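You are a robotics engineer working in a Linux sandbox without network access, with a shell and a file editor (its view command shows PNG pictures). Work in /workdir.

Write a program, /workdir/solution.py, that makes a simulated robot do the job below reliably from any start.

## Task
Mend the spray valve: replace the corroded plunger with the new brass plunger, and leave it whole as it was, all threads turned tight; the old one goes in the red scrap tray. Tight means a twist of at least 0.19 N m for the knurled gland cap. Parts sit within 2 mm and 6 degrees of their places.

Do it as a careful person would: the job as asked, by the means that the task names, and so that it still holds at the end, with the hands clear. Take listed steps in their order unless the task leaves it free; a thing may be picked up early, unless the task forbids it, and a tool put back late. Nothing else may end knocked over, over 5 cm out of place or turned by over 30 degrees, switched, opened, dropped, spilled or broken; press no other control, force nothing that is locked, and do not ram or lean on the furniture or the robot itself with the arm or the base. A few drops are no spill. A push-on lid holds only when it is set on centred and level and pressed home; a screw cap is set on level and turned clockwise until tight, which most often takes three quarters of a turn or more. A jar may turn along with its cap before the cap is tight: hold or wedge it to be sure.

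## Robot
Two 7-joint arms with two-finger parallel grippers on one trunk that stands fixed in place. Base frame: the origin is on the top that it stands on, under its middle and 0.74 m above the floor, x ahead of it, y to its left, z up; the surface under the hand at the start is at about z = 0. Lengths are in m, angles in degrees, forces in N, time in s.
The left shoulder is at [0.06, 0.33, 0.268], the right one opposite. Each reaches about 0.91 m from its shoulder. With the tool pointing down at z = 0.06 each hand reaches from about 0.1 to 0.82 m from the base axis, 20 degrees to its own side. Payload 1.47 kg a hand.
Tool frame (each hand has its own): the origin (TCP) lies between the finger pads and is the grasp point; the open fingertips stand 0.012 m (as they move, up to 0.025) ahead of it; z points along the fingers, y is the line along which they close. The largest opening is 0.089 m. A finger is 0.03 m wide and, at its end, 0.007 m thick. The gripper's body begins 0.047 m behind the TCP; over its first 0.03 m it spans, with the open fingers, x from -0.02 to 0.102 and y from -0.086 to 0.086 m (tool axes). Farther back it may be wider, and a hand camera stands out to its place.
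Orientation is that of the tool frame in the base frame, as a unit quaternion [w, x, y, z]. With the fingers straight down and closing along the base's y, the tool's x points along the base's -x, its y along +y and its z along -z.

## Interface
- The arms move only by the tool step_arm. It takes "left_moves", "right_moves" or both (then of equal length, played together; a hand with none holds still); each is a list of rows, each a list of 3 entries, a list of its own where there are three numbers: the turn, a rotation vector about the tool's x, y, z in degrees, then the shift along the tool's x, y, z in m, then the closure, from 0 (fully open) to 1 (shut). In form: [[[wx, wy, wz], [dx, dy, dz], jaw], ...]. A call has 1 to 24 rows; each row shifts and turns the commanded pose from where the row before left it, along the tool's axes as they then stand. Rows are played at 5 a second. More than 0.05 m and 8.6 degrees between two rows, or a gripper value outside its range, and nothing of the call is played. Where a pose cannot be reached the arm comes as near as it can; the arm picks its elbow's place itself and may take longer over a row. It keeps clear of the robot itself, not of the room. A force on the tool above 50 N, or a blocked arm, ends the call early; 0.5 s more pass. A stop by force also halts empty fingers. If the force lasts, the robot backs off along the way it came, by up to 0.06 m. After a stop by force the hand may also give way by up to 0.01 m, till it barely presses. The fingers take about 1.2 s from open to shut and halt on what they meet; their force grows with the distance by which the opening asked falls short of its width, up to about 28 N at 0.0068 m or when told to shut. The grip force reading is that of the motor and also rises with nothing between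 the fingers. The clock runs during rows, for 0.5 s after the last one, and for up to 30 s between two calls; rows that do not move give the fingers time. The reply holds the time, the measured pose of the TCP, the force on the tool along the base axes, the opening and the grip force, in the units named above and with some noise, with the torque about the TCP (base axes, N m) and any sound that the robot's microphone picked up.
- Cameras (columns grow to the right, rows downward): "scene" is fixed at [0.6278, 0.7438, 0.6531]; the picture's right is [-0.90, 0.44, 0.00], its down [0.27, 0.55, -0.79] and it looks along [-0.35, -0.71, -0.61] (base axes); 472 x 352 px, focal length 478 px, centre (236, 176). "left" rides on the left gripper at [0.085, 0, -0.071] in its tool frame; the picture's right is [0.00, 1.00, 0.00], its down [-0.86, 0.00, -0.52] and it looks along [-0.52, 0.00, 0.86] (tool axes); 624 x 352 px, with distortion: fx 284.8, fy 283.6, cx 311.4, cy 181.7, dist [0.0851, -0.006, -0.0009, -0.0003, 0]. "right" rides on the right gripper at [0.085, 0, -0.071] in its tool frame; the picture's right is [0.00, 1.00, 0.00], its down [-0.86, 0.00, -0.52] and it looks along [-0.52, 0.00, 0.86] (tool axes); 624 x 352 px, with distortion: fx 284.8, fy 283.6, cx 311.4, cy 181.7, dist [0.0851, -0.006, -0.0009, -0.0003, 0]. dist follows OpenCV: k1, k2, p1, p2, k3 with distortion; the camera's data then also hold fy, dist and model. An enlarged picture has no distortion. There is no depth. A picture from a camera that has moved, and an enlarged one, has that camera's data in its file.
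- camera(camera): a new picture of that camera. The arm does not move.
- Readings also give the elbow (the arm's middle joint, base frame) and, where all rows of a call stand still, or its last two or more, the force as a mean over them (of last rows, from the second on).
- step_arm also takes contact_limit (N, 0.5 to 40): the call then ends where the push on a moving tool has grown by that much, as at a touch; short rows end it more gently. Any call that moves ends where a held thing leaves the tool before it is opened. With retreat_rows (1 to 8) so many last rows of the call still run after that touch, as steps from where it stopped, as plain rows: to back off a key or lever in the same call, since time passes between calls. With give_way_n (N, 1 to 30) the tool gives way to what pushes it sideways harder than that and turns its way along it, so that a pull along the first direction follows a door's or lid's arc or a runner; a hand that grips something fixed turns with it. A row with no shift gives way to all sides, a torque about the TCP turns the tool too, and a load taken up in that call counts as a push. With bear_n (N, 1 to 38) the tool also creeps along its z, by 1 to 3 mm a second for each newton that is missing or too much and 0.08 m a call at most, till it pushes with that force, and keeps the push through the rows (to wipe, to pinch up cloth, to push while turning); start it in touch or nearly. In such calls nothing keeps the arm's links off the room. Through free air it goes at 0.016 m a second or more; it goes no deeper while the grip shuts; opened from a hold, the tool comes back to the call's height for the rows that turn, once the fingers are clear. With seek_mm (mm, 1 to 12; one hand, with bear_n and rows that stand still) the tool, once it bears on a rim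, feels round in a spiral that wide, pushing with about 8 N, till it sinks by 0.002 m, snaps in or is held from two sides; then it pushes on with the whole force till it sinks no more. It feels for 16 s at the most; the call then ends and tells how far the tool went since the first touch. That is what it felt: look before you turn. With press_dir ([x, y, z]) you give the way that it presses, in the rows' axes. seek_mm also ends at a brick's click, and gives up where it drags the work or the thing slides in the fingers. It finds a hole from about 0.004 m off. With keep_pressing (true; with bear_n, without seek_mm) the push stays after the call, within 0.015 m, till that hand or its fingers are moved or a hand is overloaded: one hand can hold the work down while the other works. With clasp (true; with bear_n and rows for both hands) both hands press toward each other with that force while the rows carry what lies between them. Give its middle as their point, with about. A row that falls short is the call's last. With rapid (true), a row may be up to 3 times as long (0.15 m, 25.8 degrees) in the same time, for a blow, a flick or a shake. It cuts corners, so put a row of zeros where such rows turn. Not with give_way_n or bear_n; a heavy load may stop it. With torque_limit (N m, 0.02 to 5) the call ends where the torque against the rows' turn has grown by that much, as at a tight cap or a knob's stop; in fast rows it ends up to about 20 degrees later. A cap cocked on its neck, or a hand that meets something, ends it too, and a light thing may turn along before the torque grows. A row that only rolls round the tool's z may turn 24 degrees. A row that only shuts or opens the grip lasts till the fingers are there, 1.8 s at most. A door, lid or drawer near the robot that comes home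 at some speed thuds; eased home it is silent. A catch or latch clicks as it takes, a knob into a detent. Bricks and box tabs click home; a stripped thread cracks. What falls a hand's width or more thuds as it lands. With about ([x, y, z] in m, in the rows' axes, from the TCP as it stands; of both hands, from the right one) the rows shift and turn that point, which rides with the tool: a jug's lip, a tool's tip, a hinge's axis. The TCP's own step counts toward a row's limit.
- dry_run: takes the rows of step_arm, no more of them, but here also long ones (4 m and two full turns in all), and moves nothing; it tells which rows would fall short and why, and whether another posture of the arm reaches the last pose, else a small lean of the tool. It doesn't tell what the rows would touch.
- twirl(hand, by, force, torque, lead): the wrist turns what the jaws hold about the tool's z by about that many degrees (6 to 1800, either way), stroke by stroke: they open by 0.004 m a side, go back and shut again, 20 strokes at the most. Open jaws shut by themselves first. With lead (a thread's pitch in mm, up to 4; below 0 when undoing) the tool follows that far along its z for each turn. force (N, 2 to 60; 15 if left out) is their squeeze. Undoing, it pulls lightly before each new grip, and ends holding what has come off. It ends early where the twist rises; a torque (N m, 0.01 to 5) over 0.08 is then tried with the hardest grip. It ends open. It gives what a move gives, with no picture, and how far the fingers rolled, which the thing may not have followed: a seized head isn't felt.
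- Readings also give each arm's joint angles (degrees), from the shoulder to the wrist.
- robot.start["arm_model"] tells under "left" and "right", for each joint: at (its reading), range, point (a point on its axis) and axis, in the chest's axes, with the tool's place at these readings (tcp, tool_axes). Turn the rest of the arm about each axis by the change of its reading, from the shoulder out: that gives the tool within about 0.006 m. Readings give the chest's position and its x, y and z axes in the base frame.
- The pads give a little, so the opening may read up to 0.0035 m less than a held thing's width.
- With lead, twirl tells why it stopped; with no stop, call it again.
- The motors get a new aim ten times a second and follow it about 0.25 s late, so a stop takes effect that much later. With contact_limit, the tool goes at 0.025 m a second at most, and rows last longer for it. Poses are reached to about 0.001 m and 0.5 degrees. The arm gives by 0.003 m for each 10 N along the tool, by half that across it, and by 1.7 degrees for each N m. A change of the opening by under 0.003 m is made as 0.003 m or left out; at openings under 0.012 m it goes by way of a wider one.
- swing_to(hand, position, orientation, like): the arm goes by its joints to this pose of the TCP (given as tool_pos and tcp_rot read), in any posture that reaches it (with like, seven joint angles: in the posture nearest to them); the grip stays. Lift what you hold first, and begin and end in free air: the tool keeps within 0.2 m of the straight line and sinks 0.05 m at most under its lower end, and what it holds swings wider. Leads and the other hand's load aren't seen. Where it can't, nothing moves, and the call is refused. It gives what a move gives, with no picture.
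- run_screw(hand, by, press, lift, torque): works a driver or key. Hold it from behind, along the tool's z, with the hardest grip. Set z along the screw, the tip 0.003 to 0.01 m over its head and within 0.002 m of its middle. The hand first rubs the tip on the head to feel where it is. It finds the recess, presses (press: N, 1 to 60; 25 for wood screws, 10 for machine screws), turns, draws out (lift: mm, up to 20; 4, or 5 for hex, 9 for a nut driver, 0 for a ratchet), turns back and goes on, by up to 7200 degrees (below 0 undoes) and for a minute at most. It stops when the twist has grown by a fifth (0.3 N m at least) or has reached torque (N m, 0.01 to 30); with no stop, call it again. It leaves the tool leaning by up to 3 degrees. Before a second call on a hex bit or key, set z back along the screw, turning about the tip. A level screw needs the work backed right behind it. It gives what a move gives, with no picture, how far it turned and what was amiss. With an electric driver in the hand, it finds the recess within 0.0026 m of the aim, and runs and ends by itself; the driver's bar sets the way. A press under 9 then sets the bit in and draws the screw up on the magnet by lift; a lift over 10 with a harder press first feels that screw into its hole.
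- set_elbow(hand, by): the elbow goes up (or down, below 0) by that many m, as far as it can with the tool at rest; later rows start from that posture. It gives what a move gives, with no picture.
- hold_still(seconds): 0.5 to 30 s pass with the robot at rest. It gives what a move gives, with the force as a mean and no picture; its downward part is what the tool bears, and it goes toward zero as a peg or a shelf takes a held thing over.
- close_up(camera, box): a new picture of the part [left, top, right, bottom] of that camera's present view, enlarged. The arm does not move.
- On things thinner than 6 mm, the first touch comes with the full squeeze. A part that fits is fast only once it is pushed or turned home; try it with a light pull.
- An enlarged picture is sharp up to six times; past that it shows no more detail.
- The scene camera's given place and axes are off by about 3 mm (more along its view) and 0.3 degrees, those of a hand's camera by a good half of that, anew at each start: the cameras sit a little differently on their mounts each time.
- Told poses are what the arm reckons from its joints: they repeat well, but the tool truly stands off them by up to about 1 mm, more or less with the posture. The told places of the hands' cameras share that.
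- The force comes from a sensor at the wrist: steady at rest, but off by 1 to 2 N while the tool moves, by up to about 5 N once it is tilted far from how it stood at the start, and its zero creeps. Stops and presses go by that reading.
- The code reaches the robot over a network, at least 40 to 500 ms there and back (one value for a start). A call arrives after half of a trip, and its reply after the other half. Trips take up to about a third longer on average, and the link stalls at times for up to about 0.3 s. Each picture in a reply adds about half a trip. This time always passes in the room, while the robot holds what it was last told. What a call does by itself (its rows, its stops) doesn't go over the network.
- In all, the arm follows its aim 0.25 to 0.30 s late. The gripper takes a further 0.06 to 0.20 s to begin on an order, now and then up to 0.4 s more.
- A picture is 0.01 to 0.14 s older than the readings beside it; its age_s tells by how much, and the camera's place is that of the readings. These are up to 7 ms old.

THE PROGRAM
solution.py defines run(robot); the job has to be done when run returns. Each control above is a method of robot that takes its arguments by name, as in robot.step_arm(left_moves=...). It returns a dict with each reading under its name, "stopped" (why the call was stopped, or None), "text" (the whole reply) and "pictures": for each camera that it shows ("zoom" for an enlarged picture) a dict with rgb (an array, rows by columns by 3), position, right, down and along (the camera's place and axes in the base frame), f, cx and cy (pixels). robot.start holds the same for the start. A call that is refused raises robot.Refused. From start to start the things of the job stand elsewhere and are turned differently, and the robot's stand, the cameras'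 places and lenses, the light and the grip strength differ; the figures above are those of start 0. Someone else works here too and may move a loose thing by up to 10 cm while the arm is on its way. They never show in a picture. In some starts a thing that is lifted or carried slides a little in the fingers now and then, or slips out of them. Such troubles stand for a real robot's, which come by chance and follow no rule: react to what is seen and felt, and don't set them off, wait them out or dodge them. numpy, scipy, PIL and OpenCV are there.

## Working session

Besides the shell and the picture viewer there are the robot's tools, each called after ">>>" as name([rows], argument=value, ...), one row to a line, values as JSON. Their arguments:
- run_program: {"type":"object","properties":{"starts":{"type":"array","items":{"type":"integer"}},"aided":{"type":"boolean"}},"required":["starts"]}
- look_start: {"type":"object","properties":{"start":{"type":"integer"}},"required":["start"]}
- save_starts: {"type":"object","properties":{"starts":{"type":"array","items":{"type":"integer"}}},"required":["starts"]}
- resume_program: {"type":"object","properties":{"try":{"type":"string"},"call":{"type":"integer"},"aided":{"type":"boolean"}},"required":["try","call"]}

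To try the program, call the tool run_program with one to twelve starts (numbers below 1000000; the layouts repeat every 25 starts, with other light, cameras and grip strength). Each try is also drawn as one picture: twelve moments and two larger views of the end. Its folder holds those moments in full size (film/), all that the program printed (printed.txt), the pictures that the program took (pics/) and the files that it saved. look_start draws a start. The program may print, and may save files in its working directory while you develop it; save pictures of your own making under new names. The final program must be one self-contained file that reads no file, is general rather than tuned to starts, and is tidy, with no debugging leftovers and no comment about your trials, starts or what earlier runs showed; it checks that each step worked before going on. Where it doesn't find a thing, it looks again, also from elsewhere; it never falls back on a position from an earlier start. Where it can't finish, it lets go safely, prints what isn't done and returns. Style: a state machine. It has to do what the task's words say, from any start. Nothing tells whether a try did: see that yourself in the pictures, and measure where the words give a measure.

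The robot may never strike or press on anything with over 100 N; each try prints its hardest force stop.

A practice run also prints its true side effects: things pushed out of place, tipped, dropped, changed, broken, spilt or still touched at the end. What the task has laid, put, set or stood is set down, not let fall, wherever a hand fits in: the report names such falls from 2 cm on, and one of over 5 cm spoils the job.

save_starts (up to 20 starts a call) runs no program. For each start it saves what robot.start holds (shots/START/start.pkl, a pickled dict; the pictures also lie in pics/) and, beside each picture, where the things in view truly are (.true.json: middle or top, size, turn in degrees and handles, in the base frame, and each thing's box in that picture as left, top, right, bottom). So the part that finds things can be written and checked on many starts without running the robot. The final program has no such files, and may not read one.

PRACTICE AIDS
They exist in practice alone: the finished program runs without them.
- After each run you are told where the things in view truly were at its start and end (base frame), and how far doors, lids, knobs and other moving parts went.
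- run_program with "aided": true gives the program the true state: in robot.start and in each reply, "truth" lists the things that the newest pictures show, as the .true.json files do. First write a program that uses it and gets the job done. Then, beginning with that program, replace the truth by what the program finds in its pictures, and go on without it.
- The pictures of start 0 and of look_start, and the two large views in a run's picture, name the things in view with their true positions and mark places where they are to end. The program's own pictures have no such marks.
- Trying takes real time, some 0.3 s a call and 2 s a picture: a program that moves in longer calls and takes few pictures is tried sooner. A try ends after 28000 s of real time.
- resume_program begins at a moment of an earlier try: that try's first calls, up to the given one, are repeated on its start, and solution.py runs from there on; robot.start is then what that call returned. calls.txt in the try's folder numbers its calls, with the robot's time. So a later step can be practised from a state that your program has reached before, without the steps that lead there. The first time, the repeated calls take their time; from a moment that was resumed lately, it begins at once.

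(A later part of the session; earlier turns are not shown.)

```bash
cd /workdir; cat src/e_job.py; cat dev/wrap.py; cat mk.sh sumr.py
```

```text
# ---------------------------------------------------------------- the job

CRUISE = 0.150          # the lowest point of the hand and its load passes over everything at this height
SPARE_OPENING = 0.014
TIGHT = 0.28            # N m


def hand_clearance(places, yaws, tip_height, opening, obstacles):
    """The room between a hand that points down and the obstacles (x, y, radius, top), for each place and yaw."""
    offsets = obstacles[:, :2] - places[:, None, None, :2]
    along = (offsets * heading(yaws)[..., None, :2]).sum(axis=-1)
    across = np.abs((offsets * heading(yaws + 90)[..., None, :2]).sum(axis=-1))
    room = np.full(along.shape, 1.0)
    for height, back, front, side in ((-0.003, 0.015, 0.015, opening / 2 + 0.008),
                                      (0.016, 0.015, 0.015, opening / 2 + 0.017),
                                      (0.036, 0.020, 0.020, opening / 2 + 0.045),
                                      (0.066, 0.040, 0.105, 0.086)):
        gap = np.hypot(np.maximum(np.maximum(along - front, -back - along), 0), np.maximum(across - side, 0))
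        room = np.where(obstacles[:, 3] > tip_height + height, np.minimum(room, gap - obstacles[:, 2]), room)
    return room.min(axis=-1)


class Job:
    """A state machine: each state is a method that does one step and returns the next state."""

    def __init__(self, robot):
        self.robot = robot
        self.hands = [Hand(robot, side) for side in ("left", "right")]
        self.scene_gains = white_balance([robot.start["pictures"]["scene"]])
        self.hand = None
        self.valve = None
        self.trays = {}
        self.stack = list(WORN)
        self.loose = {}
        self.held = self.hold = None
        self.scrapped = False
        self.tight = False
        self.hitches = 0

    def run(self):
        state = self.survey
        while state:
            try:
                state = state()
            except Hitch as hitch:
                print(f"{state.__name__}: {hitch}")
                self.hitches += 1
                state = None

    # ------------------------------------------------------------ states

    def survey(self):
        """Finds the valve and the trays, picks the arm that serves them best and parks the other."""
        pictures = self.robot.start["pictures"]
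        views = [View(pictures["scene"], self.scene_gains)]
        views += [View(pictures[hand.side], hand.gains) for hand in self.hands]
        for twist in (None, 1, 0, -1):
            for hand in self.hands if twist is not None else ():
                self.park(hand, twist)
                views += [hand.look(), self.look_at_scene()]
            valve = find_valve(views, capped=True)
            self.trays = {colour: find_tray(views, colour) for colour in TRAY_SIZES}
            if valve.score > 0.9 and all(tray.score > 0.5 for tray in self.trays.values()):
                break
        else:
            raise Hitch("the valve or a tray is not to be seen")
        self.valve = valve.foot
        places = np.array([self.valve] + [tray.centre for tray in self.trays.values()])
        self.hand, idle = sorted(self.hands, key=lambda hand: apart(places, hand.arm.base).max())
        self.park(idle)
        return self.sight_valve

    def sight_valve(self):
        """Looks at the valve from three sides, which tells both its axis and how the camera truly sits."""
        hand = self.hand
        above = hand.aim_near(at_height(self.valve, 0.27))
        hand.swing(above)
        self.valve = find_valve([hand.look()], CAP in self.stack, area_round(self.valve, 0.15), MM).foot
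        azimuth = hand.azimuth(self.valve)
        side = np.sign(above.yaw - azimuth) or 1
        sightings, offsets = [], []
        for twist in (115, 0, -115):
            hand.move(Aim(at_height(self.valve, 0.185), azimuth + side * twist), width=0.05)
            guess = Pose(at_height(self.valve, CAP.seat))
            view = hand.look_closely(np.array([guess.foot, guess.at(CAP.shape.height)]), 0.03)
            pose = fit(view, CAP.shape, guess, 0.009)
            pose = fit(view, CAP.shape, pose, 0.003, shifts=(EAST, NORTH, unit(view.eye - pose.foot)))
            sightings.append(pose.foot - CAP.seat * UP)
            offsets.append(np.hstack([np.eye(3)[:, :2], -view.axes.T]))
        solution = np.linalg.lstsq(np.vstack(offsets), np.concatenate(sightings), rcond=None)[0]
        note("sight", solution, (np.vstack(offsets) @ solution - np.concatenate(sightings)) * 1000)
        self.valve = at_height(solution, 0)
        hand.mount = hand.mount + solution[2:]
        self.loose[NEW] = self.search(NEW)
        return self.choose

    def choose(self):
        if self.held:
            return self.put_on if self.held is self.wanted() else self.set_down
        if OLD in self.stack:
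            return self.unscrew if self.stack[-1] is GLAND else self.take_off
        if self.stack and self.stack[-1] is GLAND and not self.tight:
            return self.tighten
        return self.pick_up if self.wanted() or not self.scrapped else self.withdraw

    def take_off(self):
        part = self.stack[-1]
        self.approach_valve(self.hand.aim_near(self.valve).yaw, part)
        self.grasp(part, Pose(at_height(self.valve, part.seat)))
        return self.lift_off

    def unscrew(self):
        hand = self.hand
        azimuth = hand.azimuth(self.valve)
        self.approach_valve(azimuth - TWIST_LIMIT, GLAND)
        self.grasp(GLAND, Pose(at_height(self.valve, GLAND.seat)))
        self.tight = False
        for stroke in range(12):
            self.stroke(azimuth + TWIST_LIMIT)
            if hand.aim.position[2] > GLAND.seat + GLAND.grip + 0.8 * THREAD_LENGTH:
                level = hand.aim
                if not hand.move(level.raised(0.005), step=0.002, contact_limit=5):
                    self.hold = Pose(GLAND.grip * UP, -UP)
                    return self.lift_off
                hand.move(level)
            self.regrip(azimuth - TWIST_LIMIT)
        raise Hitch("the gland cap does not come off")

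    def lift_off(self):
        hand = self.hand
        clear = hand.aim.at(CRUISE + self.held.grip)
        if hand.move(hand.aim.raised(0.008), contact_limit=15):
            raise Hitch(f"the {self.held.name} is stuck")
        self.stack.pop()
        hand.move(clear)
        self.check_hold()
        self.check_valve()
        return self.choose

    def set_down(self):
        hand, part = self.hand, self.held
        colour = "red" if part is OLD else "yellow"
        place, yaw = self.free_place(self.trays[colour], part)
        self.travel(self.holding_aim(at_height(place, CRUISE), yaw))
        self.trays[colour] = find_tray([hand.look()], colour)
        note("tray", self.trays[colour])
        place, yaw = self.free_place(self.trays[colour], part)
        self.check_hold()
        aim = self.holding_aim(place, yaw)
        hand.move(aim.at(0.075 + part.grip), aim.raised(0.02))
        hand.move(aim.raised(0.003), contact_limit=4)
        hand.move(aim.raised(-0.002), step=0.0015, contact_limit=2.5)
        self.release()
        self.loose[part] = Pose(place)
        hand.move(aim.at(place[2] + part.shape.height + 0.05))
        self.loose[part] = self.measure(part, self.loose[part])
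        self.scrapped = self.scrapped or part is OLD
        return self.choose

    def pick_up(self):
        hand = self.hand
        part = self.wanted() if self.scrapped else OLD
        if part not in self.loose:
            self.loose[part] = self.search(part)
        pose = self.loose[part]
        yaw = self.best_yaw(pose.foot, part)
        self.travel(Aim(pose.at(part.shape.height + 0.05), yaw), width=part.width + SPARE_OPENING)
        pose = self.loose[part] = self.measure(part, pose)
        self.grasp(part, pose)
        del self.loose[part]
        hand.move(hand.aim.raised(0.02))
        self.check_hold()
        return self.choose

    def put_on(self):
        hand, part = self.hand, self.held
        yaw = hand.azimuth(self.valve) + TWIST_LIMIT if part is GLAND else hand.aim_near(self.valve).yaw
        self.travel(self.holding_aim(at_height(self.valve, CRUISE), yaw))
        self.check_valve()
        self.check_hold()
        seat = part.seat + THREAD_LENGTH * (part is GLAND)
        aim = self.holding_aim(at_height(self.valve, seat), yaw)
        entry = 0.082 if part is NEW else NEW.seat + PLUNGER.height
        hand.move(aim.raised(entry - seat + 0.006))
        hand.move(aim.raised(0.003), step=0.004, contact_limit=4)
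        hand.move(aim.raised(-0.004), step=0.0015, contact_limit=8 if part is CAP else 3)
        note("seated", part.name, (hand.position - aim.position) * 1000)
        if hand.position[2] > aim.position[2] + 0.003:
            raise Hitch(f"the {part.name} does not go home")
        self.stack.append(part)
        if part is GLAND:
            return self.tighten
        self.release()
        hand.move(hand.aim.at(0.185))
        self.check_valve()
        return self.choose

    def tighten(self):
        hand = self.hand
        azimuth = hand.azimuth(self.valve)
        for stroke in range(12):
            if self.stroke(azimuth - TWIST_LIMIT, roll=23.5 if stroke < 5 else 12, torque_limit=0.1):
                break
            self.regrip(azimuth + TWIST_LIMIT)
        if hand.aim.yaw - azimuth < 40 - TWIST_LIMIT:
            self.regrip(azimuth - 40)
        for _ in range(20):
            self.stroke(hand.aim.yaw - 4)
            if abs(hand.read("torque")[2]) > TIGHT:
                self.tight = True
                break
        self.release()
        hand.move(hand.aim.at(0.185))
        self.check_valve()
        return self.choose

    def withdraw(self):
        self.hand.move(self.hand.aim.at(0.3), width=FULL_OPENING)
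        self.hand.look()

    # ------------------------------------------------------------ what is where

    def wanted(self):
        """The part that goes on the valve next, if any."""
        if OLD not in self.stack and len(self.stack) < len(MENDED):
            return MENDED[len(self.stack)]
        return None

    def look_at_scene(self):
        return View(self.robot.camera(camera="scene")["pictures"]["scene"], self.scene_gains)

    def measure(self, part, guess):
        view = self.hand.look_closely(np.array([guess.foot, guess.at(part.shape.height)]), part.shape.radius + 0.016)
        pose = fit(view, part.shape, guess, 0.012)
        note("measure", part.name, (pose.foot - guess.foot) * 1000, pose.score)
        return pose

    def check_valve(self):
        view = self.hand.look_closely(np.array([self.valve + 0.06 * UP, self.valve + 0.138 * UP]), 0.025)
        pose = fit(view, stack_shape(self.stack), Pose(self.valve), 0.004)
        note("valve", len(self.stack), (pose.foot - self.valve) * 1000, pose.score)

    def check_hold(self):
        hand, part = self.hand, self.held
        position, rotation = hand.position, hand.rotation
        guess = Pose(position + rotation @ self.hold.foot, rotation @ self.hold.axis)
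        view = hand.look_closely(np.array([guess.foot, guess.at(part.shape.height)]), part.shape.radius + 0.01)
        pose = fit(view, part.shape, guess, (0.012, 0.001), shifts=rotation.T[[2, 1]])
        slide = (pose.foot - guess.foot) @ rotation
        note("hold", part.name, slide * 1000, self.hold.foot * 1000, pose.score)
        if slide[2] > 0.0015:
            self.hold = Pose(self.hold.foot + slide[2] * UP, self.hold.axis)

    def search(self, part):
        hand, tray = self.hand, self.trays["yellow"]
        self.travel(hand.aim_near(at_height(tray.centre, 0.2)), width=FULL_OPENING)
        view = hand.look()
        tray = self.trays["yellow"] = find_tray([view], "yellow")
        tiles = tray.points(grid(*[np.arange(-0.08, 0.09, 0.04)] * 2).reshape(-1, 2))
        poses = [search_step(view, part.shape, Pose(tile), (EAST, NORTH), (), (12, 12), 2 * MM, 1)[0] for tile in tiles]
        poses = [fit(view, part.shape, pose, 0.002) for pose in poses if tray.margin(pose.foot) > 0.012]
        note("search", sorted(round(pose.score, 2) for pose in poses)[-5:])
        return max(poses, key=lambda pose: pose.score)

    def obstacles(self, but=None):
        """What stands in the hand's way, as rows of x, y, radius and top."""
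        rows = [(0, 0, 0.06, 1), (*self.valve[:2], 0.02, 0.14), (*self.valve[:2], 0.06, 0.08)]
        rows += [(*point[:2], 0.003, TRAY_RIM) for tray in self.trays.values() for point in tray.rim()]
        rows += [(*pose.foot[:2], part.shape.radius, pose.foot[2] + part.shape.height)
                 for part, pose in self.loose.items() if part is not but]
        tray = self.trays["yellow"]
        if NEW not in self.loose and NEW is not self.held and NEW not in self.stack:
            return np.array(rows)
        return np.array(rows)

    def clearances(self, places, part):
        """For each place the yaws that the wrist allows and the room that the hand has at each."""
        twists = np.linspace(-TWIST_LIMIT, TWIST_LIMIT, 27)
        yaws = np.array([self.hand.azimuth(place) + twists for place in places])
        tip_height = TRAY_FLOOR + part.grip - FINGER_LEAD
        room = hand_clearance(places, yaws, tip_height, part.width + SPARE_OPENING, self.obstacles(but=part))
        return yaws, np.minimum(room, 0.02) - 2e-5 * np.abs(yaws - self.hand.aim.yaw)

    def best_yaw(self, place, part):
        yaws, room = self.clearances(place[None], part)
        return yaws[0, room[0].argmax()]

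    def free_place(self, tray, part):
        places = tray.points(grid(*[np.arange(-0.1, 0.105, 0.01)] * 2).reshape(-1, 2))
        places = places[(tray.margin(places) > part.shape.radius + 0.022) & self.hand.reaches(places)]
        if not len(places):
            raise Hitch("the tray is out of reach")
        yaws, room = self.clearances(places, part)
        others = [pose.foot for other, pose in self.loose.items() if other is not part and tray.margin(pose.foot) > 0]
        spread = np.min([apart(places, other) for other in others], axis=0) if others else tray.margin(places)
        if part is not OLD and NEW in self.loose:
            middle = tray.centre
            toward = unit(self.loose[NEW].foot - middle)
            axis = max((heading(tray.yaw + 90), heading(tray.yaw - 90)), key=lambda v: v @ toward)
            spread = np.where((places - middle) @ axis > 0.025, -1, spread)
        best = (room.max(axis=1) + 0.2 * spread).argmax()
        note("place", part.name, places[best], room[best].max(), spread[best])
        return places[best], yaws[best, room[best].argmax()]

    # ------------------------------------------------------------ movements

    def park(self, hand, twist=1):
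        """Draws a hand up and in, along the way that its arm already points."""
        azimuth = hand.azimuth(hand.aim.position)
        twist *= np.clip(hand.aim.yaw - azimuth, -TWIST_LIMIT, TWIST_LIMIT)
        hand.swing(Aim(hand.arm.base + 0.27 * heading(azimuth) + 0.61 * UP, azimuth + twist))

    def travel(self, aim, width=None):
        """Goes up, over and down to an aim."""
        hand = self.hand
        level = CRUISE + (self.held.grip if self.held else FINGER_LEAD)
        if apart(aim.position, hand.aim.position) < 0.02:
            level = 0
        ends = [end.at(max(level, end.position[2])) for end in (hand.aim, aim)]
        if hand.adrift:
            hand.move(ends[0])
            hand.swing(ends[0])
        hand.move(*ends, aim, width=width)

    def holding_aim(self, foot, yaw):
        """The aim at which the held part stands upright with its foot at a place."""
        pitch = np.degrees(np.arctan2(self.hold.axis[0], -self.hold.axis[2]))
        return Aim(foot - Aim(foot, yaw, pitch).rotation @ self.hold.foot, yaw, pitch)

    def approach_valve(self, yaw, part):
        self.travel(Aim(at_height(self.valve, 0.185), yaw), width=part.width + SPARE_OPENING)
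        self.check_valve()

    def grasp(self, part, pose):
        hand = self.hand
        aim = Aim(pose.at(part.grip), hand.aim.yaw)
        hand.move(aim.at(min(hand.aim.position[2], aim.position[2] - part.grip + part.shape.height + 0.031)))
        if hand.move(aim, contact_limit=5):
            raise Hitch(f"the fingers met something on the way to the {part.name}")
        opening = hand.set_opening(part.width - SQUEEZE)
        note("grip", part.name, opening, hand.read("gripper_force"))
        if abs(opening - part.width) > 0.004:
            raise Hitch(f"the fingers missed the {part.name}")
        self.held, self.hold = part, Pose((pose.foot - hand.position) @ hand.rotation * [1, 0, 1], -UP)

    def release(self):
        self.hand.set_opening(self.held.width + SPARE_OPENING)
        self.held = self.hold = None

    def stroke(self, yaw, **options):
        """Turns the gland cap along its thread."""
        aim = self.hand.aim
        return self.hand.move(Aim(aim.position + (yaw - aim.yaw) / 360 * THREAD_PITCH * UP, yaw), **options)

    def regrip(self, yaw):
        hand = self.hand
        hand.move(hand.aim, Aim(hand.aim.position, yaw), width=GLAND.width + 0.008)
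        hand.set_opening(GLAND.width - SQUEEZE)


def run(robot):
    Job(robot).run()


# ================= development wrapper (not part of the final program)
import builtins, time as _time, traceback
np.set_printoptions(precision=4, suppress=True, linewidth=220)
_LOG = open('log.txt', 'w')
_T0 = _time.time()
def note(*a):
    builtins.print('  #', *[round(x, 4) if isinstance(x, float) else x for x in a], file=_LOG, flush=True)
def print(*a):
    builtins.print('!!', *a, file=_LOG, flush=True); builtins.print(*[str(x)[:160] for x in a])
class _Spy:
    def __init__(s, robot):
        s._r = robot; s.start = robot.start; s.Refused = robot.Refused; s.n = 0; s.last = {}; s.side = 'left'
        s._truth(robot.start)
    def _truth(s, r):
        for t in r.get('truth', []):
            if 'centre' not in t: continue
            v = (t['centre'], t['tilt'], t['yaw'])
            o = s.last.get(t['name'])
            if o is None or o[0] != v[0] or o[1] != v[1] or abs(wrap(o[2] - v[2])) > 3:
                builtins.print('      T', t['name'], *v, file=_LOG)
                s.last[t['name']] = v
    def __getattr__(s, name):
        f = getattr(s._r, name)
        def call(**k):
            s.n += 1
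            if name in ('camera', 'close_up'): _PICS[0] += 1
            try: r = f(**k)
            except s.Refused as e:
                builtins.print(s.n, name, 'REFUSED', e, file=_LOG, flush=True); raise
            side = k.get('hand') or ('left' if 'left_moves' in k else 'right' if 'right_moves' in k else None)
            if side:
                rows = k.get(side + '_moves', [])
                ex = [l for l in r['text'].split('\n') if not l.startswith(('left_', 'right_', 'chest', 'clock')) and 'joints allow' not in l]
                builtins.print(s.n, name[:5], side[0], len(rows), {a: b for a, b in k.items() if not isinstance(b, list) and a != 'hand'} or '', 't%.1f/%.0f' % (r['clock'], _time.time() - _T0), r[side + '_tool_pos'], 'F', r[side + '_force'], 'T', r[side + '_torque'][2], 'op', r[side + '_opening'], r[side + '_gripper_force'], 'J', [round(j) for j in r[side + '_joint angles']], 'STOP' if r['stopped'] else '', ' '.join(ex)[:200], file=_LOG)
            else:
                builtins.print(s.n, name, k.get('camera', ''), file=_LOG)
            s._truth(r); _LOG.flush()
            return r
        return call
def _trace(name):
    f = getattr(Job, name)
    def g(self, *a, **k):
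        builtins.print('==', name, self.held.name if self.held else '', len(self.stack), file=_LOG); return f(self, *a, **k)
    g.__name__ = name; setattr(Job, name, g)
for _n in 'survey sight_valve take_off unscrew lift_off set_down pick_up put_on tighten withdraw recover inspect give_up right_part search'.split():
    if hasattr(Job, _n): _trace(_n)
_PICS = [-1]; _REC = []
_view_init = View.__init__
def _vi(self, picture, gains=1.0, tcp=None, mount=None):
    _view_init(self, picture, gains, tcp, mount); self.dev = (_PICS[0], gains, mount)
View.__init__ = _vi
_fit = fit
def fit(view, shape, guess, *a, **k):
    import sys, pickle
    p = _fit(view, shape, guess, *a, **k)
    fr = sys._getframe(1); job = fr.f_locals.get('self'); part = fr.f_locals.get('part')
    if isinstance(job, Job):
        _REC.append(dict(fn=fr.f_code.co_name, pic=view.dev[0], gains=view.dev[1], mount=view.dev[2], part=part and part.name, stack=[q.name for q in job.stack], held=job.held and job.held.name, guess=(guess.foot, guess.axis), found=(p.foot, p.axis, p.score), tool=(job.hand.position, job.hand.rotation), valve=job.valve, truth=dict(job.robot.last)))
        pickle.dump(_REC, open('fits.pkl', 'wb'))
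    return p
_run = run
def run(robot):
    try: _run(_Spy(robot))
    except Exception:
        builtins.print(traceback.format_exc(), file=_LOG, flush=True); builtins.print(traceback.format_exc()[-600:])
#!/bin/bash
cd /workdir; cat src/[a-z]_*.py dev/wrap.py "$@" > solution.py; python3 -m pyflakes solution.py 2>/dev/null | head; python3 -c "import ast;ast.parse(open('solution.py').read())"; wc -l solution.py
import re,sys,glob,numpy as np
# per run: hitches, slides (TCP z minus held part's centre z), things that moved
for d in sorted(glob.glob(f'/workdir/runs/{sys.argv[1]}*'),key=lambda d:int(d.split('start')[1])):
    L=open(d+'/log.txt').read().split('\n'); held=None; out=[]; seq=[]; first={}; ev=[]; state=''; p=np.zeros(3); n=0
    for l in L:
        m=re.match(r'(\d+) (step_|swing|hold_|twirl) . .*? t[\d./]+ \[([-\d.]+), ([-\d.]+), ([-\d.]+)\]',l)
        if m: p=np.array([float(x) for x in m.groups()[2:]]); n=m.group(1)
        if l.startswith('=='): state=l[3:]
        if l.startswith('!!') or 'Traceback' in l or 'REFUSED' in l: ev.append(f'@{n} '+l[:130])
        if m and 'STOP' in l and not re.search('changed by as|torque grew',l): ev.append(f'@{n} '+l[l.index('STOP'):][:110])
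        if l.startswith('  # grip'): held=re.match(r'  # grip (.*?) 0\.',l).group(1); seq=[]; out.append((held,seq))
        m=re.match(r'      T (.*) \[(.*)\] (\S+) (\S+)',l)
        if m:
            c=np.array(eval(m.group(2))); k=m.group(1)
            if k==held and np.linalg.norm((c-p)[:2])<0.012 and abs((p-c)[2]-.023)<0.02: seq.append(((p-c)[2]*1000,float(m.group(3))))
            elif k in first and k!=held and np.linalg.norm(c-first[k])>0.004 and not re.search('plunger|spring|bush|cap',k): ev.append(f'@{n} [{state}] {k} moved {first[k]}->{c}')
            elif k in first and k!=held and np.linalg.norm(c-first[k])>0.008: ev.append(f'@{n} [{state}] {k} moved {first[k]}->{c} tilt {m.group(3)}')
            first[k]=c
    for h,q in out:
        if len(q)>1:
            q=np.array(q)
            if np.ptp(q[:,0])>2.2 or q[:,1].max()>2: ev.append('slide %s %s tilt %s'%(h,' '.join('%.0f'%x for x in q[:,0]),q[:,1].max()))
    print(d.split('/')[-1],'calls',n,'OK' if any(l.startswith('== withdraw') for l in L) else 'UNFINISHED'); [print('     ',e) for e in ev]
```

```bash
cd /workdir; for s in 8 9 10 17; do echo "=== $s"; tail -32 runs/015_start$s/log.txt | cut -c1-220; done
```

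```text
=== 8
      T corroded plunger [0.177, -0.037, 0.035] 0 -147.0
118 step_ l 1  t197.1/374 [0.1763, -0.0377, 0.0577] F [-0.1, -0.1, 0.0] T 0.01 op 0.0212 0.0 J [57, 3, 16, 146, -1, 31, 119]  
119 step_ l 2  t198.3/375 [0.1759, -0.0373, 0.1162] F [0.0, -0.3, 0.0] T 0.0 op 0.0212 0.0 J [56, -6, 16, 144, 3, 42, 116]  
120 close_up left
  # measure corroded plunger [-0.5 -0.6  0. ] 0.6628
== pick_up  0
121 step_ l 16  t202.9/382 [0.4866, 0.3029, 0.1156] F [0.0, -0.1, -0.1] T 0.01 op 0.0212 0.1 J [30, 2, -26, 135, 1, 43, 48]  
122 close_up left
  # measure new brass plunger [0.5 0.8 0. ] 0.6904
123 step_ l 1  t204.6/385 [0.4871, 0.303, 0.097] F [-0.1, 0.0, 0.0] T 0.01 op 0.0212 0.0 J [29, 4, -26, 136, 3, 40, 47]  
124 step_ l 1 {'contact_limit': 5} t206.9/389 [0.487, 0.3031, 0.0579] F [0.0, -0.1, 0.0] T 0.01 op 0.0212 0.1 J [28, 10, -24, 137, 8, 33, 43]  
125 step_ l 1  t208.9/392 [0.4869, 0.3032, 0.0577] F [-0.1, -0.1, 0.0] T 0.01 op 0.0076 28.0 J [28, 10, -24, 137, 8, 33, 43]  
  # grip new brass plunger 0.0076 28.0
126 step_ l 1  t209.9/394 [0.4865, 0.3031, 0.0778] F [0.0, -0.1, -0.3] T 0.0 op 0.0076 27.8 J [29, 7, -25, 137, 5, 37, 45]  
      T new brass plunger [0.487, 0.303, 0.055] 0 -130.0
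127 close_up left
  # hold new brass plunger [-0.  -0.  -0.5] [ 0.2679 -0.     53.7009] 0.3885
== put_on new brass plunger 0
128 step_ l 10  t213.3/401 [0.342, 0.182, 0.2035] F [0.1, 0.1, -0.3] T 0.0 op 0.0076 28.5 J [38, -29, -10, 148, -5, 61, 78]  
      T new brass plunger [0.342, 0.182, 0.181] 0 -130.0
129 close_up left
  # valve 0 [0.6 0.2 0. ] 0.4783
130 close_up left
  # hold new brass plunger [ 0.   0.3 -1.6] [ 0.2679 -0.     53.7009] 0.3836
131 step_ l 2  t215.6/408 [0.3422, 0.1822, 0.1412] F [0.0, -0.1, -0.4] T 0.01 op 0.0076 27.9 J [40, -23, -12, 154, -6, 48, 78]  
      T new brass plunger [0.342, 0.182, 0.119] 0 -129.0
132 step_ l 4 {'contact_limit': 4} t217.2/412 [0.3428, 0.1821, 0.1333] F [0.0, 0.0, -0.1] T 0.0 op 0.0076 27.8 J [39, -22, -12, 155, -6, 47, 78] STOP stopped in row 4 (left hand): the force on the tool changed by as much
      T new brass plunger [0.343, 0.182, 0.111] 0 -130.0
133 step_ l 10 {'contact_limit': 3} t218.6/415 [0.3423, 0.1823, 0.1325] F [0.2, 0.6, -0.7] T 0.0 op 0.0076 28.5 J [39, -22, -12, 155, -6, 47, 78] STOP stopped in row 3 (left hand): the force on the tool changed by as muc
      T new brass plunger [0.342, 0.182, 0.11] 0 -130.0
  # seated new brass plunger [-0.0792 -0.1037  8.7991]
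!! put_on: the new brass plunger does not go home
=== 9
  # measure corroded plunger [-0.6 -1.2  0. ] 0.6226
== pick_up  0
121 step_ l 16  t196.4/363 [0.5154, 0.3034, 0.1149] F [0.8, 0.5, 0.1] T 0.0 op 0.0211 0.1 J [25, 7, -22, 129, 4, 44, 57]  
122 close_up left
  # measure new brass plunger [-0.6  0.4  0. ] 0.6604
123 step_ l 1  t197.8/367 [0.5148, 0.3033, 0.0966] F [0.5, 0.5, 0.1] T 0.01 op 0.0211 0.2 J [25, 9, -22, 130, 5, 41, 56]  
124 step_ l 1 {'contact_limit': 5} t200.1/369 [0.5149, 0.3037, 0.057] F [0.5, 0.0, 0.0] T 0.0 op 0.0211 0.1 J [24, 14, -20, 131, 8, 35, 53]  
125 step_ l 1  t201.6/372 [0.5148, 0.3037, 0.0568] F [0.5, -0.2, -0.1] T 0.01 op 0.0077 28.0 J [24, 14, -20, 131, 8, 35, 53]  
      T new brass plunger [0.515, 0.304, 0.035] 0 -119.0
  # grip new brass plunger 0.0077 28.0
126 step_ l 1  t202.5/373 [0.5149, 0.3036, 0.0776] F [0.2, -0.2, -0.2] T -0.01 op 0.0077 28.1 J [24, 12, -21, 131, 6, 38, 55]  
      T new brass plunger [0.515, 0.304, 0.056] 0 -119.0
127 close_up left
      T new brass plunger [0.516, 0.304, 0.056] 0 -119.0
  # hold new brass plunger [0.  0.5 0.5] [ 0.8081  0.     52.8004] 0.4048
== put_on new brass plunger 0
128 step_ l 11  t205.9/381 [0.3349, 0.176, 0.2021] F [0.4, 0.4, -0.5] T 0.01 op 0.0077 27.9 J [35, -29, -5, 148, -3, 61, 88]  
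      T new brass plunger [0.335, 0.176, 0.18] 0 -119.0
129 close_up left
      T new brass plunger [0.336, 0.176, 0.18] 0 -119.0
  # valve 0 [0.1 0.3 0. ] 0.4793
130 close_up left
      T new brass plunger [0.336, 0.177, 0.18] 0 -119.0
  # hold new brass plunger [ 0.   0.6 -0.9] [ 0.8081  0.     52.8004] 0.4109
131 step_ l 2  t207.9/387 [0.3357, 0.1756, 0.1404] F [0.7, 0.3, 0.0] T 0.01 op 0.0077 27.8 J [34, -23, -5, 155, -3, 48, 87]  
      T new brass plunger [0.336, 0.176, 0.119] 0 -119.0
132 step_ l 4 {'contact_limit': 4} t209.3/390 [0.3357, 0.1759, 0.1326] F [0.2, 0.0, -0.4] T 0.0 op 0.0077 28.4 J [34, -22, -5, 156, -3, 47, 87] STOP stopped in row 4 (left hand): the force on the tool changed by as much 
      T new brass plunger [0.336, 0.176, 0.111] 0 -119.0
133 step_ l 10 {'contact_limit': 3} t210.5/392 [0.336, 0.1759, 0.1325] F [0.1, 0.5, 0.0] T 0.0 op 0.0077 28.0 J [34, -22, -5, 156, -3, 47, 87] STOP stopped in row 2 (left hand): the force on the tool changed by as much a
      T new brass plunger [0.337, 0.176, 0.111] 0 -119.0
  # seated new brass plunger [ 0.0905 -0.6016  9.6996]
!! put_on: the new brass plunger does not go home
=== 10
      T corroded plunger [0.176, -0.034, 0.035] 0 -127.0
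119 step_ l 1  t238.8/420 [0.1746, -0.0353, 0.0577] F [-0.3, -0.3, -0.3] T 0.0 op 0.0211 0.0 J [17, 4, 55, 147, -7, 31, 114]  
120 step_ l 2  t240.2/422 [0.1743, -0.0346, 0.1162] F [0.2, -0.2, -0.4] T 0.0 op 0.0211 0.1 J [19, -11, 54, 144, 13, 43, 99]  
121 close_up left
  # measure corroded plunger [-0.7  0.5  0. ] 0.6657
== pick_up  0
122 step_ l 16  t245.5/429 [0.5082, 0.2897, 0.1163] F [-0.1, -0.4, -0.1] T 0.01 op 0.0211 0.0 J [-3, 5, 8, 130, -1, 44, 40]  
123 close_up left
  # measure new brass plunger [ 1.  -1.2  0. ] 0.7158
124 step_ l 1  t247.7/433 [0.5091, 0.2881, 0.0973] F [-0.1, -0.2, -0.1] T 0.0 op 0.0211 0.0 J [-3, 8, 8, 131, -2, 41, 40]  
125 step_ l 1 {'contact_limit': 5} t250.3/437 [0.5086, 0.2881, 0.0574] F [-0.1, -0.4, -0.2] T 0.01 op 0.0211 0.0 J [-3, 13, 8, 133, -3, 35, 41]  
126 step_ l 1  t252.1/439 [0.5087, 0.2881, 0.0577] F [-0.1, 0.0, -0.3] T 0.01 op 0.0074 27.6 J [-3, 13, 8, 133, -3, 35, 41]  
  # grip new brass plunger 0.0074 27.6
127 step_ l 1  t253.4/442 [0.5087, 0.288, 0.0781] F [-0.4, -0.2, -0.5] T 0.01 op 0.0074 28.2 J [-3, 10, 8, 132, -2, 38, 41]  
      T new brass plunger [0.509, 0.288, 0.055] 0 -139.0
128 close_up left
  # hold new brass plunger [0.  0.4 0.2] [ 1.4996 -0.     53.698 ] 0.4446
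== put_on new brass plunger 0
129 step_ l 10  t257.4/450 [0.3815, 0.1434, 0.2041] F [-0.1, -0.4, -0.6] T 0.02 op 0.0074 28.5 J [8, -19, 21, 139, 8, 59, 58]  
      T new brass plunger [0.382, 0.143, 0.181] 0 -139.0
130 close_up left
  # valve 0 [0.5 0.8 0. ] 0.4975
131 close_up left
  # hold new brass plunger [0. 0. 0.] [ 1.4996 -0.     53.698 ] 0.4423
132 step_ l 2  t260.7/459 [0.3814, 0.1427, 0.1419] F [-0.3, -0.5, -0.5] T 0.02 op 0.0074 27.8 J [8, -12, 22, 145, 7, 47, 59]  
      T new brass plunger [0.382, 0.143, 0.119] 0 -139.0
133 step_ l 4 {'contact_limit': 4} t262.6/462 [0.3816, 0.1432, 0.1346] F [0.9, 0.8, -0.3] T 0.01 op 0.0074 27.7 J [8, -12, 22, 145, 6, 46, 60] STOP stopped in row 4 (left hand): the force on the tool changed by as much a
      T new brass plunger [0.382, 0.144, 0.112] 0 -139.0
134 step_ l 10 {'contact_limit': 3} t264.2/464 [0.3819, 0.1433, 0.1343] F [0.1, 0.2, -0.2] T 0.01 op 0.0074 27.9 J [8, -12, 22, 145, 6, 46, 59] STOP stopped in row 3 (left hand): the force on the tool changed by as much 
      T new brass plunger [0.382, 0.144, 0.111] 0 -139.0
  # seated new brass plunger [-0.4731 -0.5786 10.602 ]
!! put_on: the new brass plunger does not go home
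=== 17
119 step_ r 1  t215.1/383 [0.3508, -0.4011, 0.0578] F [0.3, -0.2, -0.2] T -0.01 op 0.0211 0.1 J [40, -21, -60, 161, -34, 35, -84]  
120 step_ r 2  t216.3/384 [0.3505, -0.4006, 0.1158] F [0.1, -0.3, 0.0] T -0.02 op 0.0211 0.0 J [33, -34, -50, 158, -34, 51, -83]  
121 close_up right
  # measure corroded plunger [ 0.7 -0.1  0. ] 0.6404
== pick_up  0
122 step_ r 16  t221.3/390 [0.4354, 0.0411, 0.1163] F [0.1, -0.3, 0.1] T -0.01 op 0.0211 0.0 J [63, 20, -20, 112, 8, 50, -55]  
123 close_up right
  # measure new brass plunger [ 0. -1.  0.] 0.6744
124 step_ r 1  t223.2/392 [0.4358, 0.0406, 0.0975] F [0.3, -0.2, 0.3] T 0.0 op 0.0211 0.2 J [62, 21, -19, 113, 9, 47, -56]  
125 step_ r 1 {'contact_limit': 5} t225.7/396 [0.4359, 0.0399, 0.0578] F [0.2, -0.4, 0.3] T -0.01 op 0.0211 0.1 J [61, 26, -18, 114, 11, 42, -57]  
126 step_ r 1  t227.3/399 [0.4354, 0.0407, 0.0581] F [0.1, -0.2, 0.1] T -0.01 op 0.0077 27.6 J [61, 26, -18, 114, 11, 42, -57]  
  # grip new brass plunger 0.0077 27.6
127 step_ r 1  t228.4/401 [0.4354, 0.0405, 0.0783] F [0.1, -0.4, -0.1] T -0.01 op 0.0077 27.6 J [61, 23, -18, 114, 10, 44, -56]  
      T new brass plunger [0.435, 0.041, 0.055] 0 -84.0
128 close_up right
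      T new brass plunger [0.436, 0.041, 0.055] 0 -84.0
  # hold new brass plunger [ 0. -0. -1.] [ 0.3824 -0.     54.0992] 0.4755
== put_on new brass plunger 0
129 step_ r 11  t232.2/410 [0.404, -0.1676, 0.2044] F [0.5, -0.1, -0.4] T -0.02 op 0.0077 27.8 J [56, -18, -29, 137, -10, 59, -60]  
      T new brass plunger [0.404, -0.168, 0.181] 0 -84.0
130 close_up right
      T new brass plunger [0.404, -0.167, 0.181] 0 -84.0
  # valve 0 [ 0.3 -0.2  0. ] 0.4753
131 close_up right
  # hold new brass plunger [ 0.  -0.2  0.1] [ 0.3824 -0.     54.0992] 0.4323
132 step_ r 2  t234.9/417 [0.404, -0.1675, 0.142] F [0.0, -0.1, 0.0] T 0.0 op 0.0077 28.2 J [56, -11, -31, 143, -8, 48, -62]  
      T new brass plunger [0.404, -0.168, 0.119] 0 -84.0
133 step_ r 4 {'contact_limit': 4} t236.5/420 [0.404, -0.1672, 0.1344] F [-0.6, -0.1, 1.0] T -0.01 op 0.0077 27.4 J [56, -10, -31, 143, -8, 46, -63] STOP stopped in row 4 (right hand): the force on the tool changed by as
      T new brass plunger [0.404, -0.167, 0.111] 0 -84.0
134 step_ r 10 {'contact_limit': 3} t237.9/423 [0.4041, -0.167, 0.1343] F [0.0, 0.0, 0.6] T -0.01 op 0.0077 28.1 J [56, -10, -31, 143, -8, 46, -63] STOP stopped in row 3 (right hand): the force on the tool changed by as 
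  # seated new brass plunger [ 1.1633 -0.1614 10.2008]
!! put_on: the new brass plunger does not go home
```

```bash
cd /workdir; tail -32 runs/015_start16/log.txt | cut -c1-330; ls runs/015_start16
```

```text
190 step_ r 12  t287.5/540 [0.2945, -0.1371, 0.1217] F [0.1, -0.3, 0.6] T 0.01 op 0.0445 0.0 J [167, 38, -126, 157, 38, 54, -157]  
191 step_ r 1  t289.6/544 [0.2941, -0.1382, 0.1215] F [-1.8, -3.1, 1.4] T 0.01 op 0.0361 16.8 J [167, 38, -126, 157, 37, 54, -157]  
192 step_ r 11 {'torque_limit': 0.1} t292.4/552 [0.295, -0.139, 0.1206] F [3.9, -5.6, 1.6] T 0.03 op 0.0361 16.7 J [142, 75, -110, 153, 66, 86, 77]  
      T knurled gland cap [0.295, -0.138, 0.096] 0 150.0
193 step_ r 12  t296.0/558 [0.2941, -0.1373, 0.1201] F [-0.1, -0.3, 0.2] T 0.0 op 0.0437 0.2 J [165, 39, -124, 156, 40, 55, -159]  
194 step_ r 1  t297.9/562 [0.2941, -0.1381, 0.12] F [-1.2, -2.9, 1.3] T 0.0 op 0.0353 16.3 J [165, 39, -124, 156, 40, 55, -159]  
195 step_ r 11 {'torque_limit': 0.1} t302.1/578 [0.2952, -0.1393, 0.1191] F [5.1, -4.5, 0.9] T 0.03 op 0.0347 16.1 J [143, 75, -110, 153, 66, 85, 77]  
      T knurled gland cap [0.295, -0.138, 0.094] 0 -104.0
196 step_ r 12  t305.9/584 [0.2942, -0.1376, 0.1191] F [-0.6, 0.2, 0.0] T 0.0 op 0.0445 0.1 J [167, 37, -126, 157, 38, 54, -157]  
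197 step_ r 1  t307.8/588 [0.2941, -0.1381, 0.1192] F [-1.8, -3.5, 1.0] T 0.01 op 0.0361 16.9 J [167, 37, -126, 157, 38, 54, -157]  
198 step_ r 22 {'torque_limit': 0.1} t311.2/605 [0.2943, -0.1386, 0.1189] F [-3.9, -2.4, 2.1] T -0.03 op 0.0356 16.0 J [148, 64, -111, 154, 60, 75, -23] STOP stopped in row 15 (right hand): the torque grew by the amount asked; the commanded pose is now the measured one
      T knurled gland cap [0.295, -0.138, 0.094] 0 113.0
199 step_ r 1  t312.1/606 [0.2955, -0.1384, 0.119] F [-1.9, -2.0, 1.3] T 0.0 op 0.0353 15.6 J [147, 64, -111, 153, 60, 76, -20]  
200 step_ r 1  t313.6/610 [0.2957, -0.1385, 0.1191] F [-0.3, -0.9, 0.2] T 0.05 op 0.0347 16.2 J [147, 65, -111, 154, 61, 76, -16]  
201 step_ r 1  t314.4/612 [0.2957, -0.1385, 0.1191] F [-0.2, -0.7, 0.4] T 0.13 op 0.0347 16.4 J [147, 65, -111, 154, 61, 77, -13]  
      T knurled gland cap [0.295, -0.138, 0.094] 0 109.0
202 step_ r 1  t315.2/615 [0.2957, -0.1385, 0.119] F [-0.3, -0.5, 0.3] T 0.18 op 0.0347 16.2 J [146, 66, -111, 154, 61, 77, -9]  
203 step_ r 1  t316.0/616 [0.2956, -0.1386, 0.119] F [0.0, -0.6, 0.1] T 0.21 op 0.0347 15.9 J [146, 67, -111, 154, 62, 78, -6]  
      T knurled gland cap [0.295, -0.138, 0.094] 0 102.0
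204 step_ r 1  t316.9/618 [0.2955, -0.1386, 0.119] F [-0.4, -0.8, 0.1] T 0.27 op 0.0347 15.9 J [146, 67, -111, 153, 62, 78, -2]  
      T knurled gland cap [0.295, -0.138, 0.094] 0 98.0
205 step_ r 1  t317.7/620 [0.2954, -0.1386, 0.119] F [-0.8, -0.7, 0.1] T 0.32 op 0.0347 16.4 J [146, 68, -110, 153, 62, 79, 2]  
206 step_ r 1  t318.9/622 [0.2955, -0.1386, 0.119] F [-0.5, -0.1, 0.1] T 0.0 op 0.0496 0.1 J [145, 68, -110, 153, 62, 79, 2]  
207 step_ r 2  t320.0/623 [0.2954, -0.1385, 0.1856] F [-0.3, -0.6, 0.4] T 0.0 op 0.0496 0.1 J [145, 68, -122, 148, 52, 87, 4]  
208 close_up right
  # valve 4 [0.4 0.5 0. ] 0.4812
== pick_up  4
209 step_ r 1  t321.2/626 [0.2954, -0.1383, 0.1852] F [-0.6, -0.4, 0.3] T 0.0 op 0.0496 0.0 J [145, 68, -122, 148, 52, 87, 4]  
210 swing r 0  t322.9/628 [0.2841, -0.1211, 0.1513] F [-6.5, -1.6, 6.1] T -0.15 op 0.0535 0.0 J [131, 53, -116, 148, 63, 96, -22] STOP stops so far: 1, the hardest at 68 N stopped (right hand): the force on the tool passed its limit at 68 N (the readings are from after the stop); the commanded pose is now the measured one
      T new brass plunger [0.295, -0.138, 0.101] 2 -79.0
      T gland bush [0.295, -0.138, 0.107] 2 -55.0
!! pick_up: stopped (right hand): the force on the tool passed its limit at 68 N (the readings are from after the stop); the commanded pose is now the measured one
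calls.txt
film
film.png
fits.pkl
log.txt
pics
printed.txt
solution.py
```

```bash
cd /workdir; sed -n 1,60p dev/xlib.py; cat dev/x7.py; cat dev/tl.py; for s in 8 9 10 17; do head -14 runs/015_start$s/log.txt | grep -E "corroded|push cap"; grep "sight" runs/015_start$s/log.txt | grep '#'; done
```

```text
import numpy as np, time
from scipy.spatial.transform import Rotation as Rot
np.set_printoptions(precision=4,suppress=True,linewidth=200)
def q_of(R):
    x,y,z,w=Rot.from_matrix(R).as_quat(); return [float(v) for v in (w,x,y,z)]
def R_of(q):
    return Rot.from_quat([q[1],q[2],q[3],q[0]]).as_matrix()
def Rdown(yaw,pitch=0):
    return Rot.from_euler('z',yaw,degrees=True).as_matrix()@np.diag([-1.,1,-1])@Rot.from_euler('y',pitch,degrees=True).as_matrix()
def project(c,p):
    d=np.asarray(p)-c['position']; z=d@c['along']; x=d@c['right']/z; y=d@c['down']/z
    if 'dist' in c:
        k1,k2,p1,p2,k3=c['dist']; r2=x*x+y*y; g=1+k1*r2+k2*r2*r2
        x,y=x*g+2*p1*x*y+p2*(r2+2*x*x), y*g+p1*(r2+2*y*y)+2*p2*x*y
    return np.array([c['cx']+c['f']*x,c['cy']+c.get('fy',c['f'])*y])
class H:
    def __init__(s,robot,name,jaw=0.0):
        s.rb=robot; s.n=name; s.r=robot.start; s.jaw=jaw
    def upd(s,r,tag=''):
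        s.r=r; n=s.n
        print(tag,'t',r['clock'],'p',r[n+'_tool_pos'],'F',r[n+'_force'],'T',r[n+'_torque'],'op',r[n+'_opening'],'gf',r[n+'_gripper_force'],'J',r[n+'_joint angles'],'STOP' if r['stopped'] else '',r['stopped'] or '')
        ex=[l for l in r['text'].split('\n') if not l.startswith(('left_','right_','chest','clock'))]
        if ex: print('     ',ex, list(r.get('pictures',{}).keys()))
        return r
    @property
    def p(s): return np.array(s.r[s.n+'_tool_pos'])
    @property
    def R(s): return R_of(s.r[s.n+'_tcp_rot'])
    def rows(s,rows,tag='rows',**k):
        return s.upd(s.rb.step_arm(**{s.n+'_moves':rows},**k),tag)
    def goto(s,p=None,R=None,jaw=None,step=0.03,still=0,n=None,**k):
        p0,R0=s.p,s.R
        p=p0 if p is None else np.asarray(p,float); R=R0 if R is None else R
        if jaw is not None: s.jaw=jaw
        rv=Rot.from_matrix(R0.T@R).as_rotvec()
        n=n or int(max(1,np.ceil(np.linalg.norm(p-p0)/step),np.ceil(np.degrees(np.linalg.norm(rv))/8)))
        rows=[];Rc=R0
        for i in range(n):
            rows.append([list(map(float,np.degrees(rv/n))),list(map(float,Rc.T@(p-p0)/n)),s.jaw]); Rc=Rc@Rot.from_rotvec(rv/n).as_matrix()
        rows+=[[[0,0,0],[0,0,0],s.jaw]]*still
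        for i in range(0,len(rows),24):
            r=s.rows(rows[i:i+24],'goto %s'%p,**k)
            if r['stopped']: break
        return r
    def dz(s,d,n=1,still=0,**k):
        return s.rows([[[0,0,0],[0,0,-d/n],s.jaw]]*n+[[[0,0,0],[0,0,0],s.jaw]]*still,'dz %g'%d,**k)
    def grip(s,jaw,still=2):
        s.jaw=jaw
        return s.rows([[[0,0,0],[0,0,0],jaw]]*(1+still),'grip %g'%jaw)
    def width(s,w,still=2): return s.grip(float(np.clip(1-w/0.089,0,1)),still)
    def swing(s,p,R,**k):
        return s.upd(s.rb.swing_to(hand=s.n,position=list(map(float,p)),orientation=q_of(R),**k),'swing')
    def cam(s):
        R=s.R
        return dict(position=s.p+R@[0.085,0,-0.071],right=R[:,1],down=R@[-0.8552,0,-0.5183],along=R@[-0.5183,0,0.8552],f=284.8,fy=283.6,cx=311.4,cy=181.7,dist=[0.0851,-0.006,-0.0009,-0.0003,0])
    def zoom(s,p,half,cam=None):
        c=s.cam() if cam is None else cam
        u=project(c,p); h=half/np.linalg.norm(np.asarray(p)-c['position'])*c['f']
        W=624 if cam is None else 472
        box=[max(0,u[0]-h),max(0,u[1]-h),min(W,u[0]+h),min(352,u[1]+h)]
def run(robot):
    L=H2(robot,'left'); L.sync(); L.kin=Kin(robot.start,'left')
    Rr=H2(robot,'right'); Rr.sync(); Rr.kin=Kin(robot.start,'right')
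    b=np.array([0.06,-0.33,0]); d=Rr.p-b; az=np.arctan2(d[1],d[0])
    sw(Rr,b+[0.28*np.cos(az),0.28*np.sin(az),0.62],Rdown(np.degrees(az)-50))
    robot.camera(camera='right');robot.camera(camera='scene')
    L.r=Rr.r
    b=np.array([0.06,0.33,0])
    for rel in (180,90,-90,50):
        sw(L,b+[0.28,0,0.25],Rdown(rel))
        if rel==180: L.width(0.04,0)
        for z in (0.03,0.12,0.2):
            for r in (0.14,0.16,0.18,0.2,0.22,0.25):
                R=L.cR
                rows=[[[0,0,0],list(R.T@[r-0.28,0,0]),L.jaw],[[0,0,0],list(R.T@[0,0,z-0.25]),L.jaw]]
                t=robot.dry_run(left_moves=rows)['text']
                print(rel,z,r,L.kin.ik(b+[r,0,z],R)[0].round(),t.replace('\n',' | ')[:230])
import sys,json,time,glob,pickle
from PIL import Image
exec(open('/workdir/src/a_head.py').read()); exec(open('/workdir/src/b_view.py').read())
np.set_printoptions(precision=4,suppress=True,linewidth=200)
def pic(path):
    c=json.load(open(path.replace('.png','.json'))); c['rgb']=np.array(Image.open(path).convert('RGB')); return c
def draw(view,items,scale=1,crop=None):
    im=cv2.resize(view.rgb.clip(0,255).astype(np.uint8),None,fx=scale,fy=scale,interpolation=cv2.INTER_CUBIC)
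    allu=[]
    for shape,pose in items:
        P,_=seen_outline(view,shape,pose); U=(view.project(P)+0.5)*scale-0.5; allu.append(U)
        for u in U: cv2.circle(im,(int(round(u[0])),int(round(u[1]))),max(0,scale//2),(255,0,0),-1)
    if crop:
        c=(np.vstack(allu).min(0)+np.vstack(allu).max(0))/2
        im=cv2.getRectSubPix(im,crop,(float(round(c[0]))+0.5,float(round(c[1]))+0.5))
    return im
def sheet(ims,n,out='/tmp/a.png'):
    h=max(i.shape[0] for i in ims); w=max(i.shape[1] for i in ims)
    M=np.zeros((h*((len(ims)+n-1)//n),w*n,3),np.uint8)
    for k,i in enumerate(ims): M[h*(k//n):h*(k//n)+i.shape[0],w*(k%n):w*(k%n)+i.shape[1]]=i
    Image.fromarray(M).save(out)
def ground(view,uv,z):
    d=np.r_[(np.array(uv)-view.centre)/view.focal,1]@view.axes
    return view.eye+d*(z-view.eye[2])/d[2]
def records(run):
    d=glob.glob(f'/workdir/runs/{run}')[0]
    files=[f for f in sorted(glob.glob(d+'/pics/*.png'),key=lambda f:int(f.split('/')[-1].split('_')[0])) if '/000_' not in f]
    R=pickle.load(open(d+'/fits.pkl','rb'))
    for r in R: r['file']=files[r['pic']]
    return R
CAM=np.array([[0,1,0],[-0.8552,0,-0.5183],[-0.5183,0,0.8552]])
def tool_of(p,mount=np.array([0.085,0,-0.0705])):
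    v=View(p); Rt=v.axes.T@CAM; return v.eye-Rt@mount,Rt
      T blue push cap [0.343, 0.183, 0.129] 0 -144.0
  # sight [ 0.3426  0.1826 -0.0012  0.001  -0.0003] [ 0.1178 -0.1102  0.0537  0.0322  0.1706  0.0542 -0.15   -0.0604 -0.1077]
      T blue push cap [0.336, 0.177, 0.129] 0 -121.0
  # sight [ 0.3364  0.1772 -0.0004 -0.0003  0.0021] [ 0.029   0.008   0.2767 -0.0235  0.022  -0.2191 -0.0055 -0.03   -0.0576]
      T blue push cap [0.383, 0.145, 0.129] 0 -128.0
  # sight [ 0.3836  0.1447  0.0006 -0.0007 -0.0029] [ 0.0241 -0.0452  0.2998 -0.0552  0.0043 -0.0719  0.0311  0.0408 -0.2278]
      T blue push cap [0.403, -0.166, 0.129] 0 -147.0
  # sight [ 0.4029 -0.1665  0.0002 -0.0001  0.0017] [-0.1788  0.0294 -0.1854  0.1298  0.1449  0.3413  0.0489 -0.1743 -0.1561]
```

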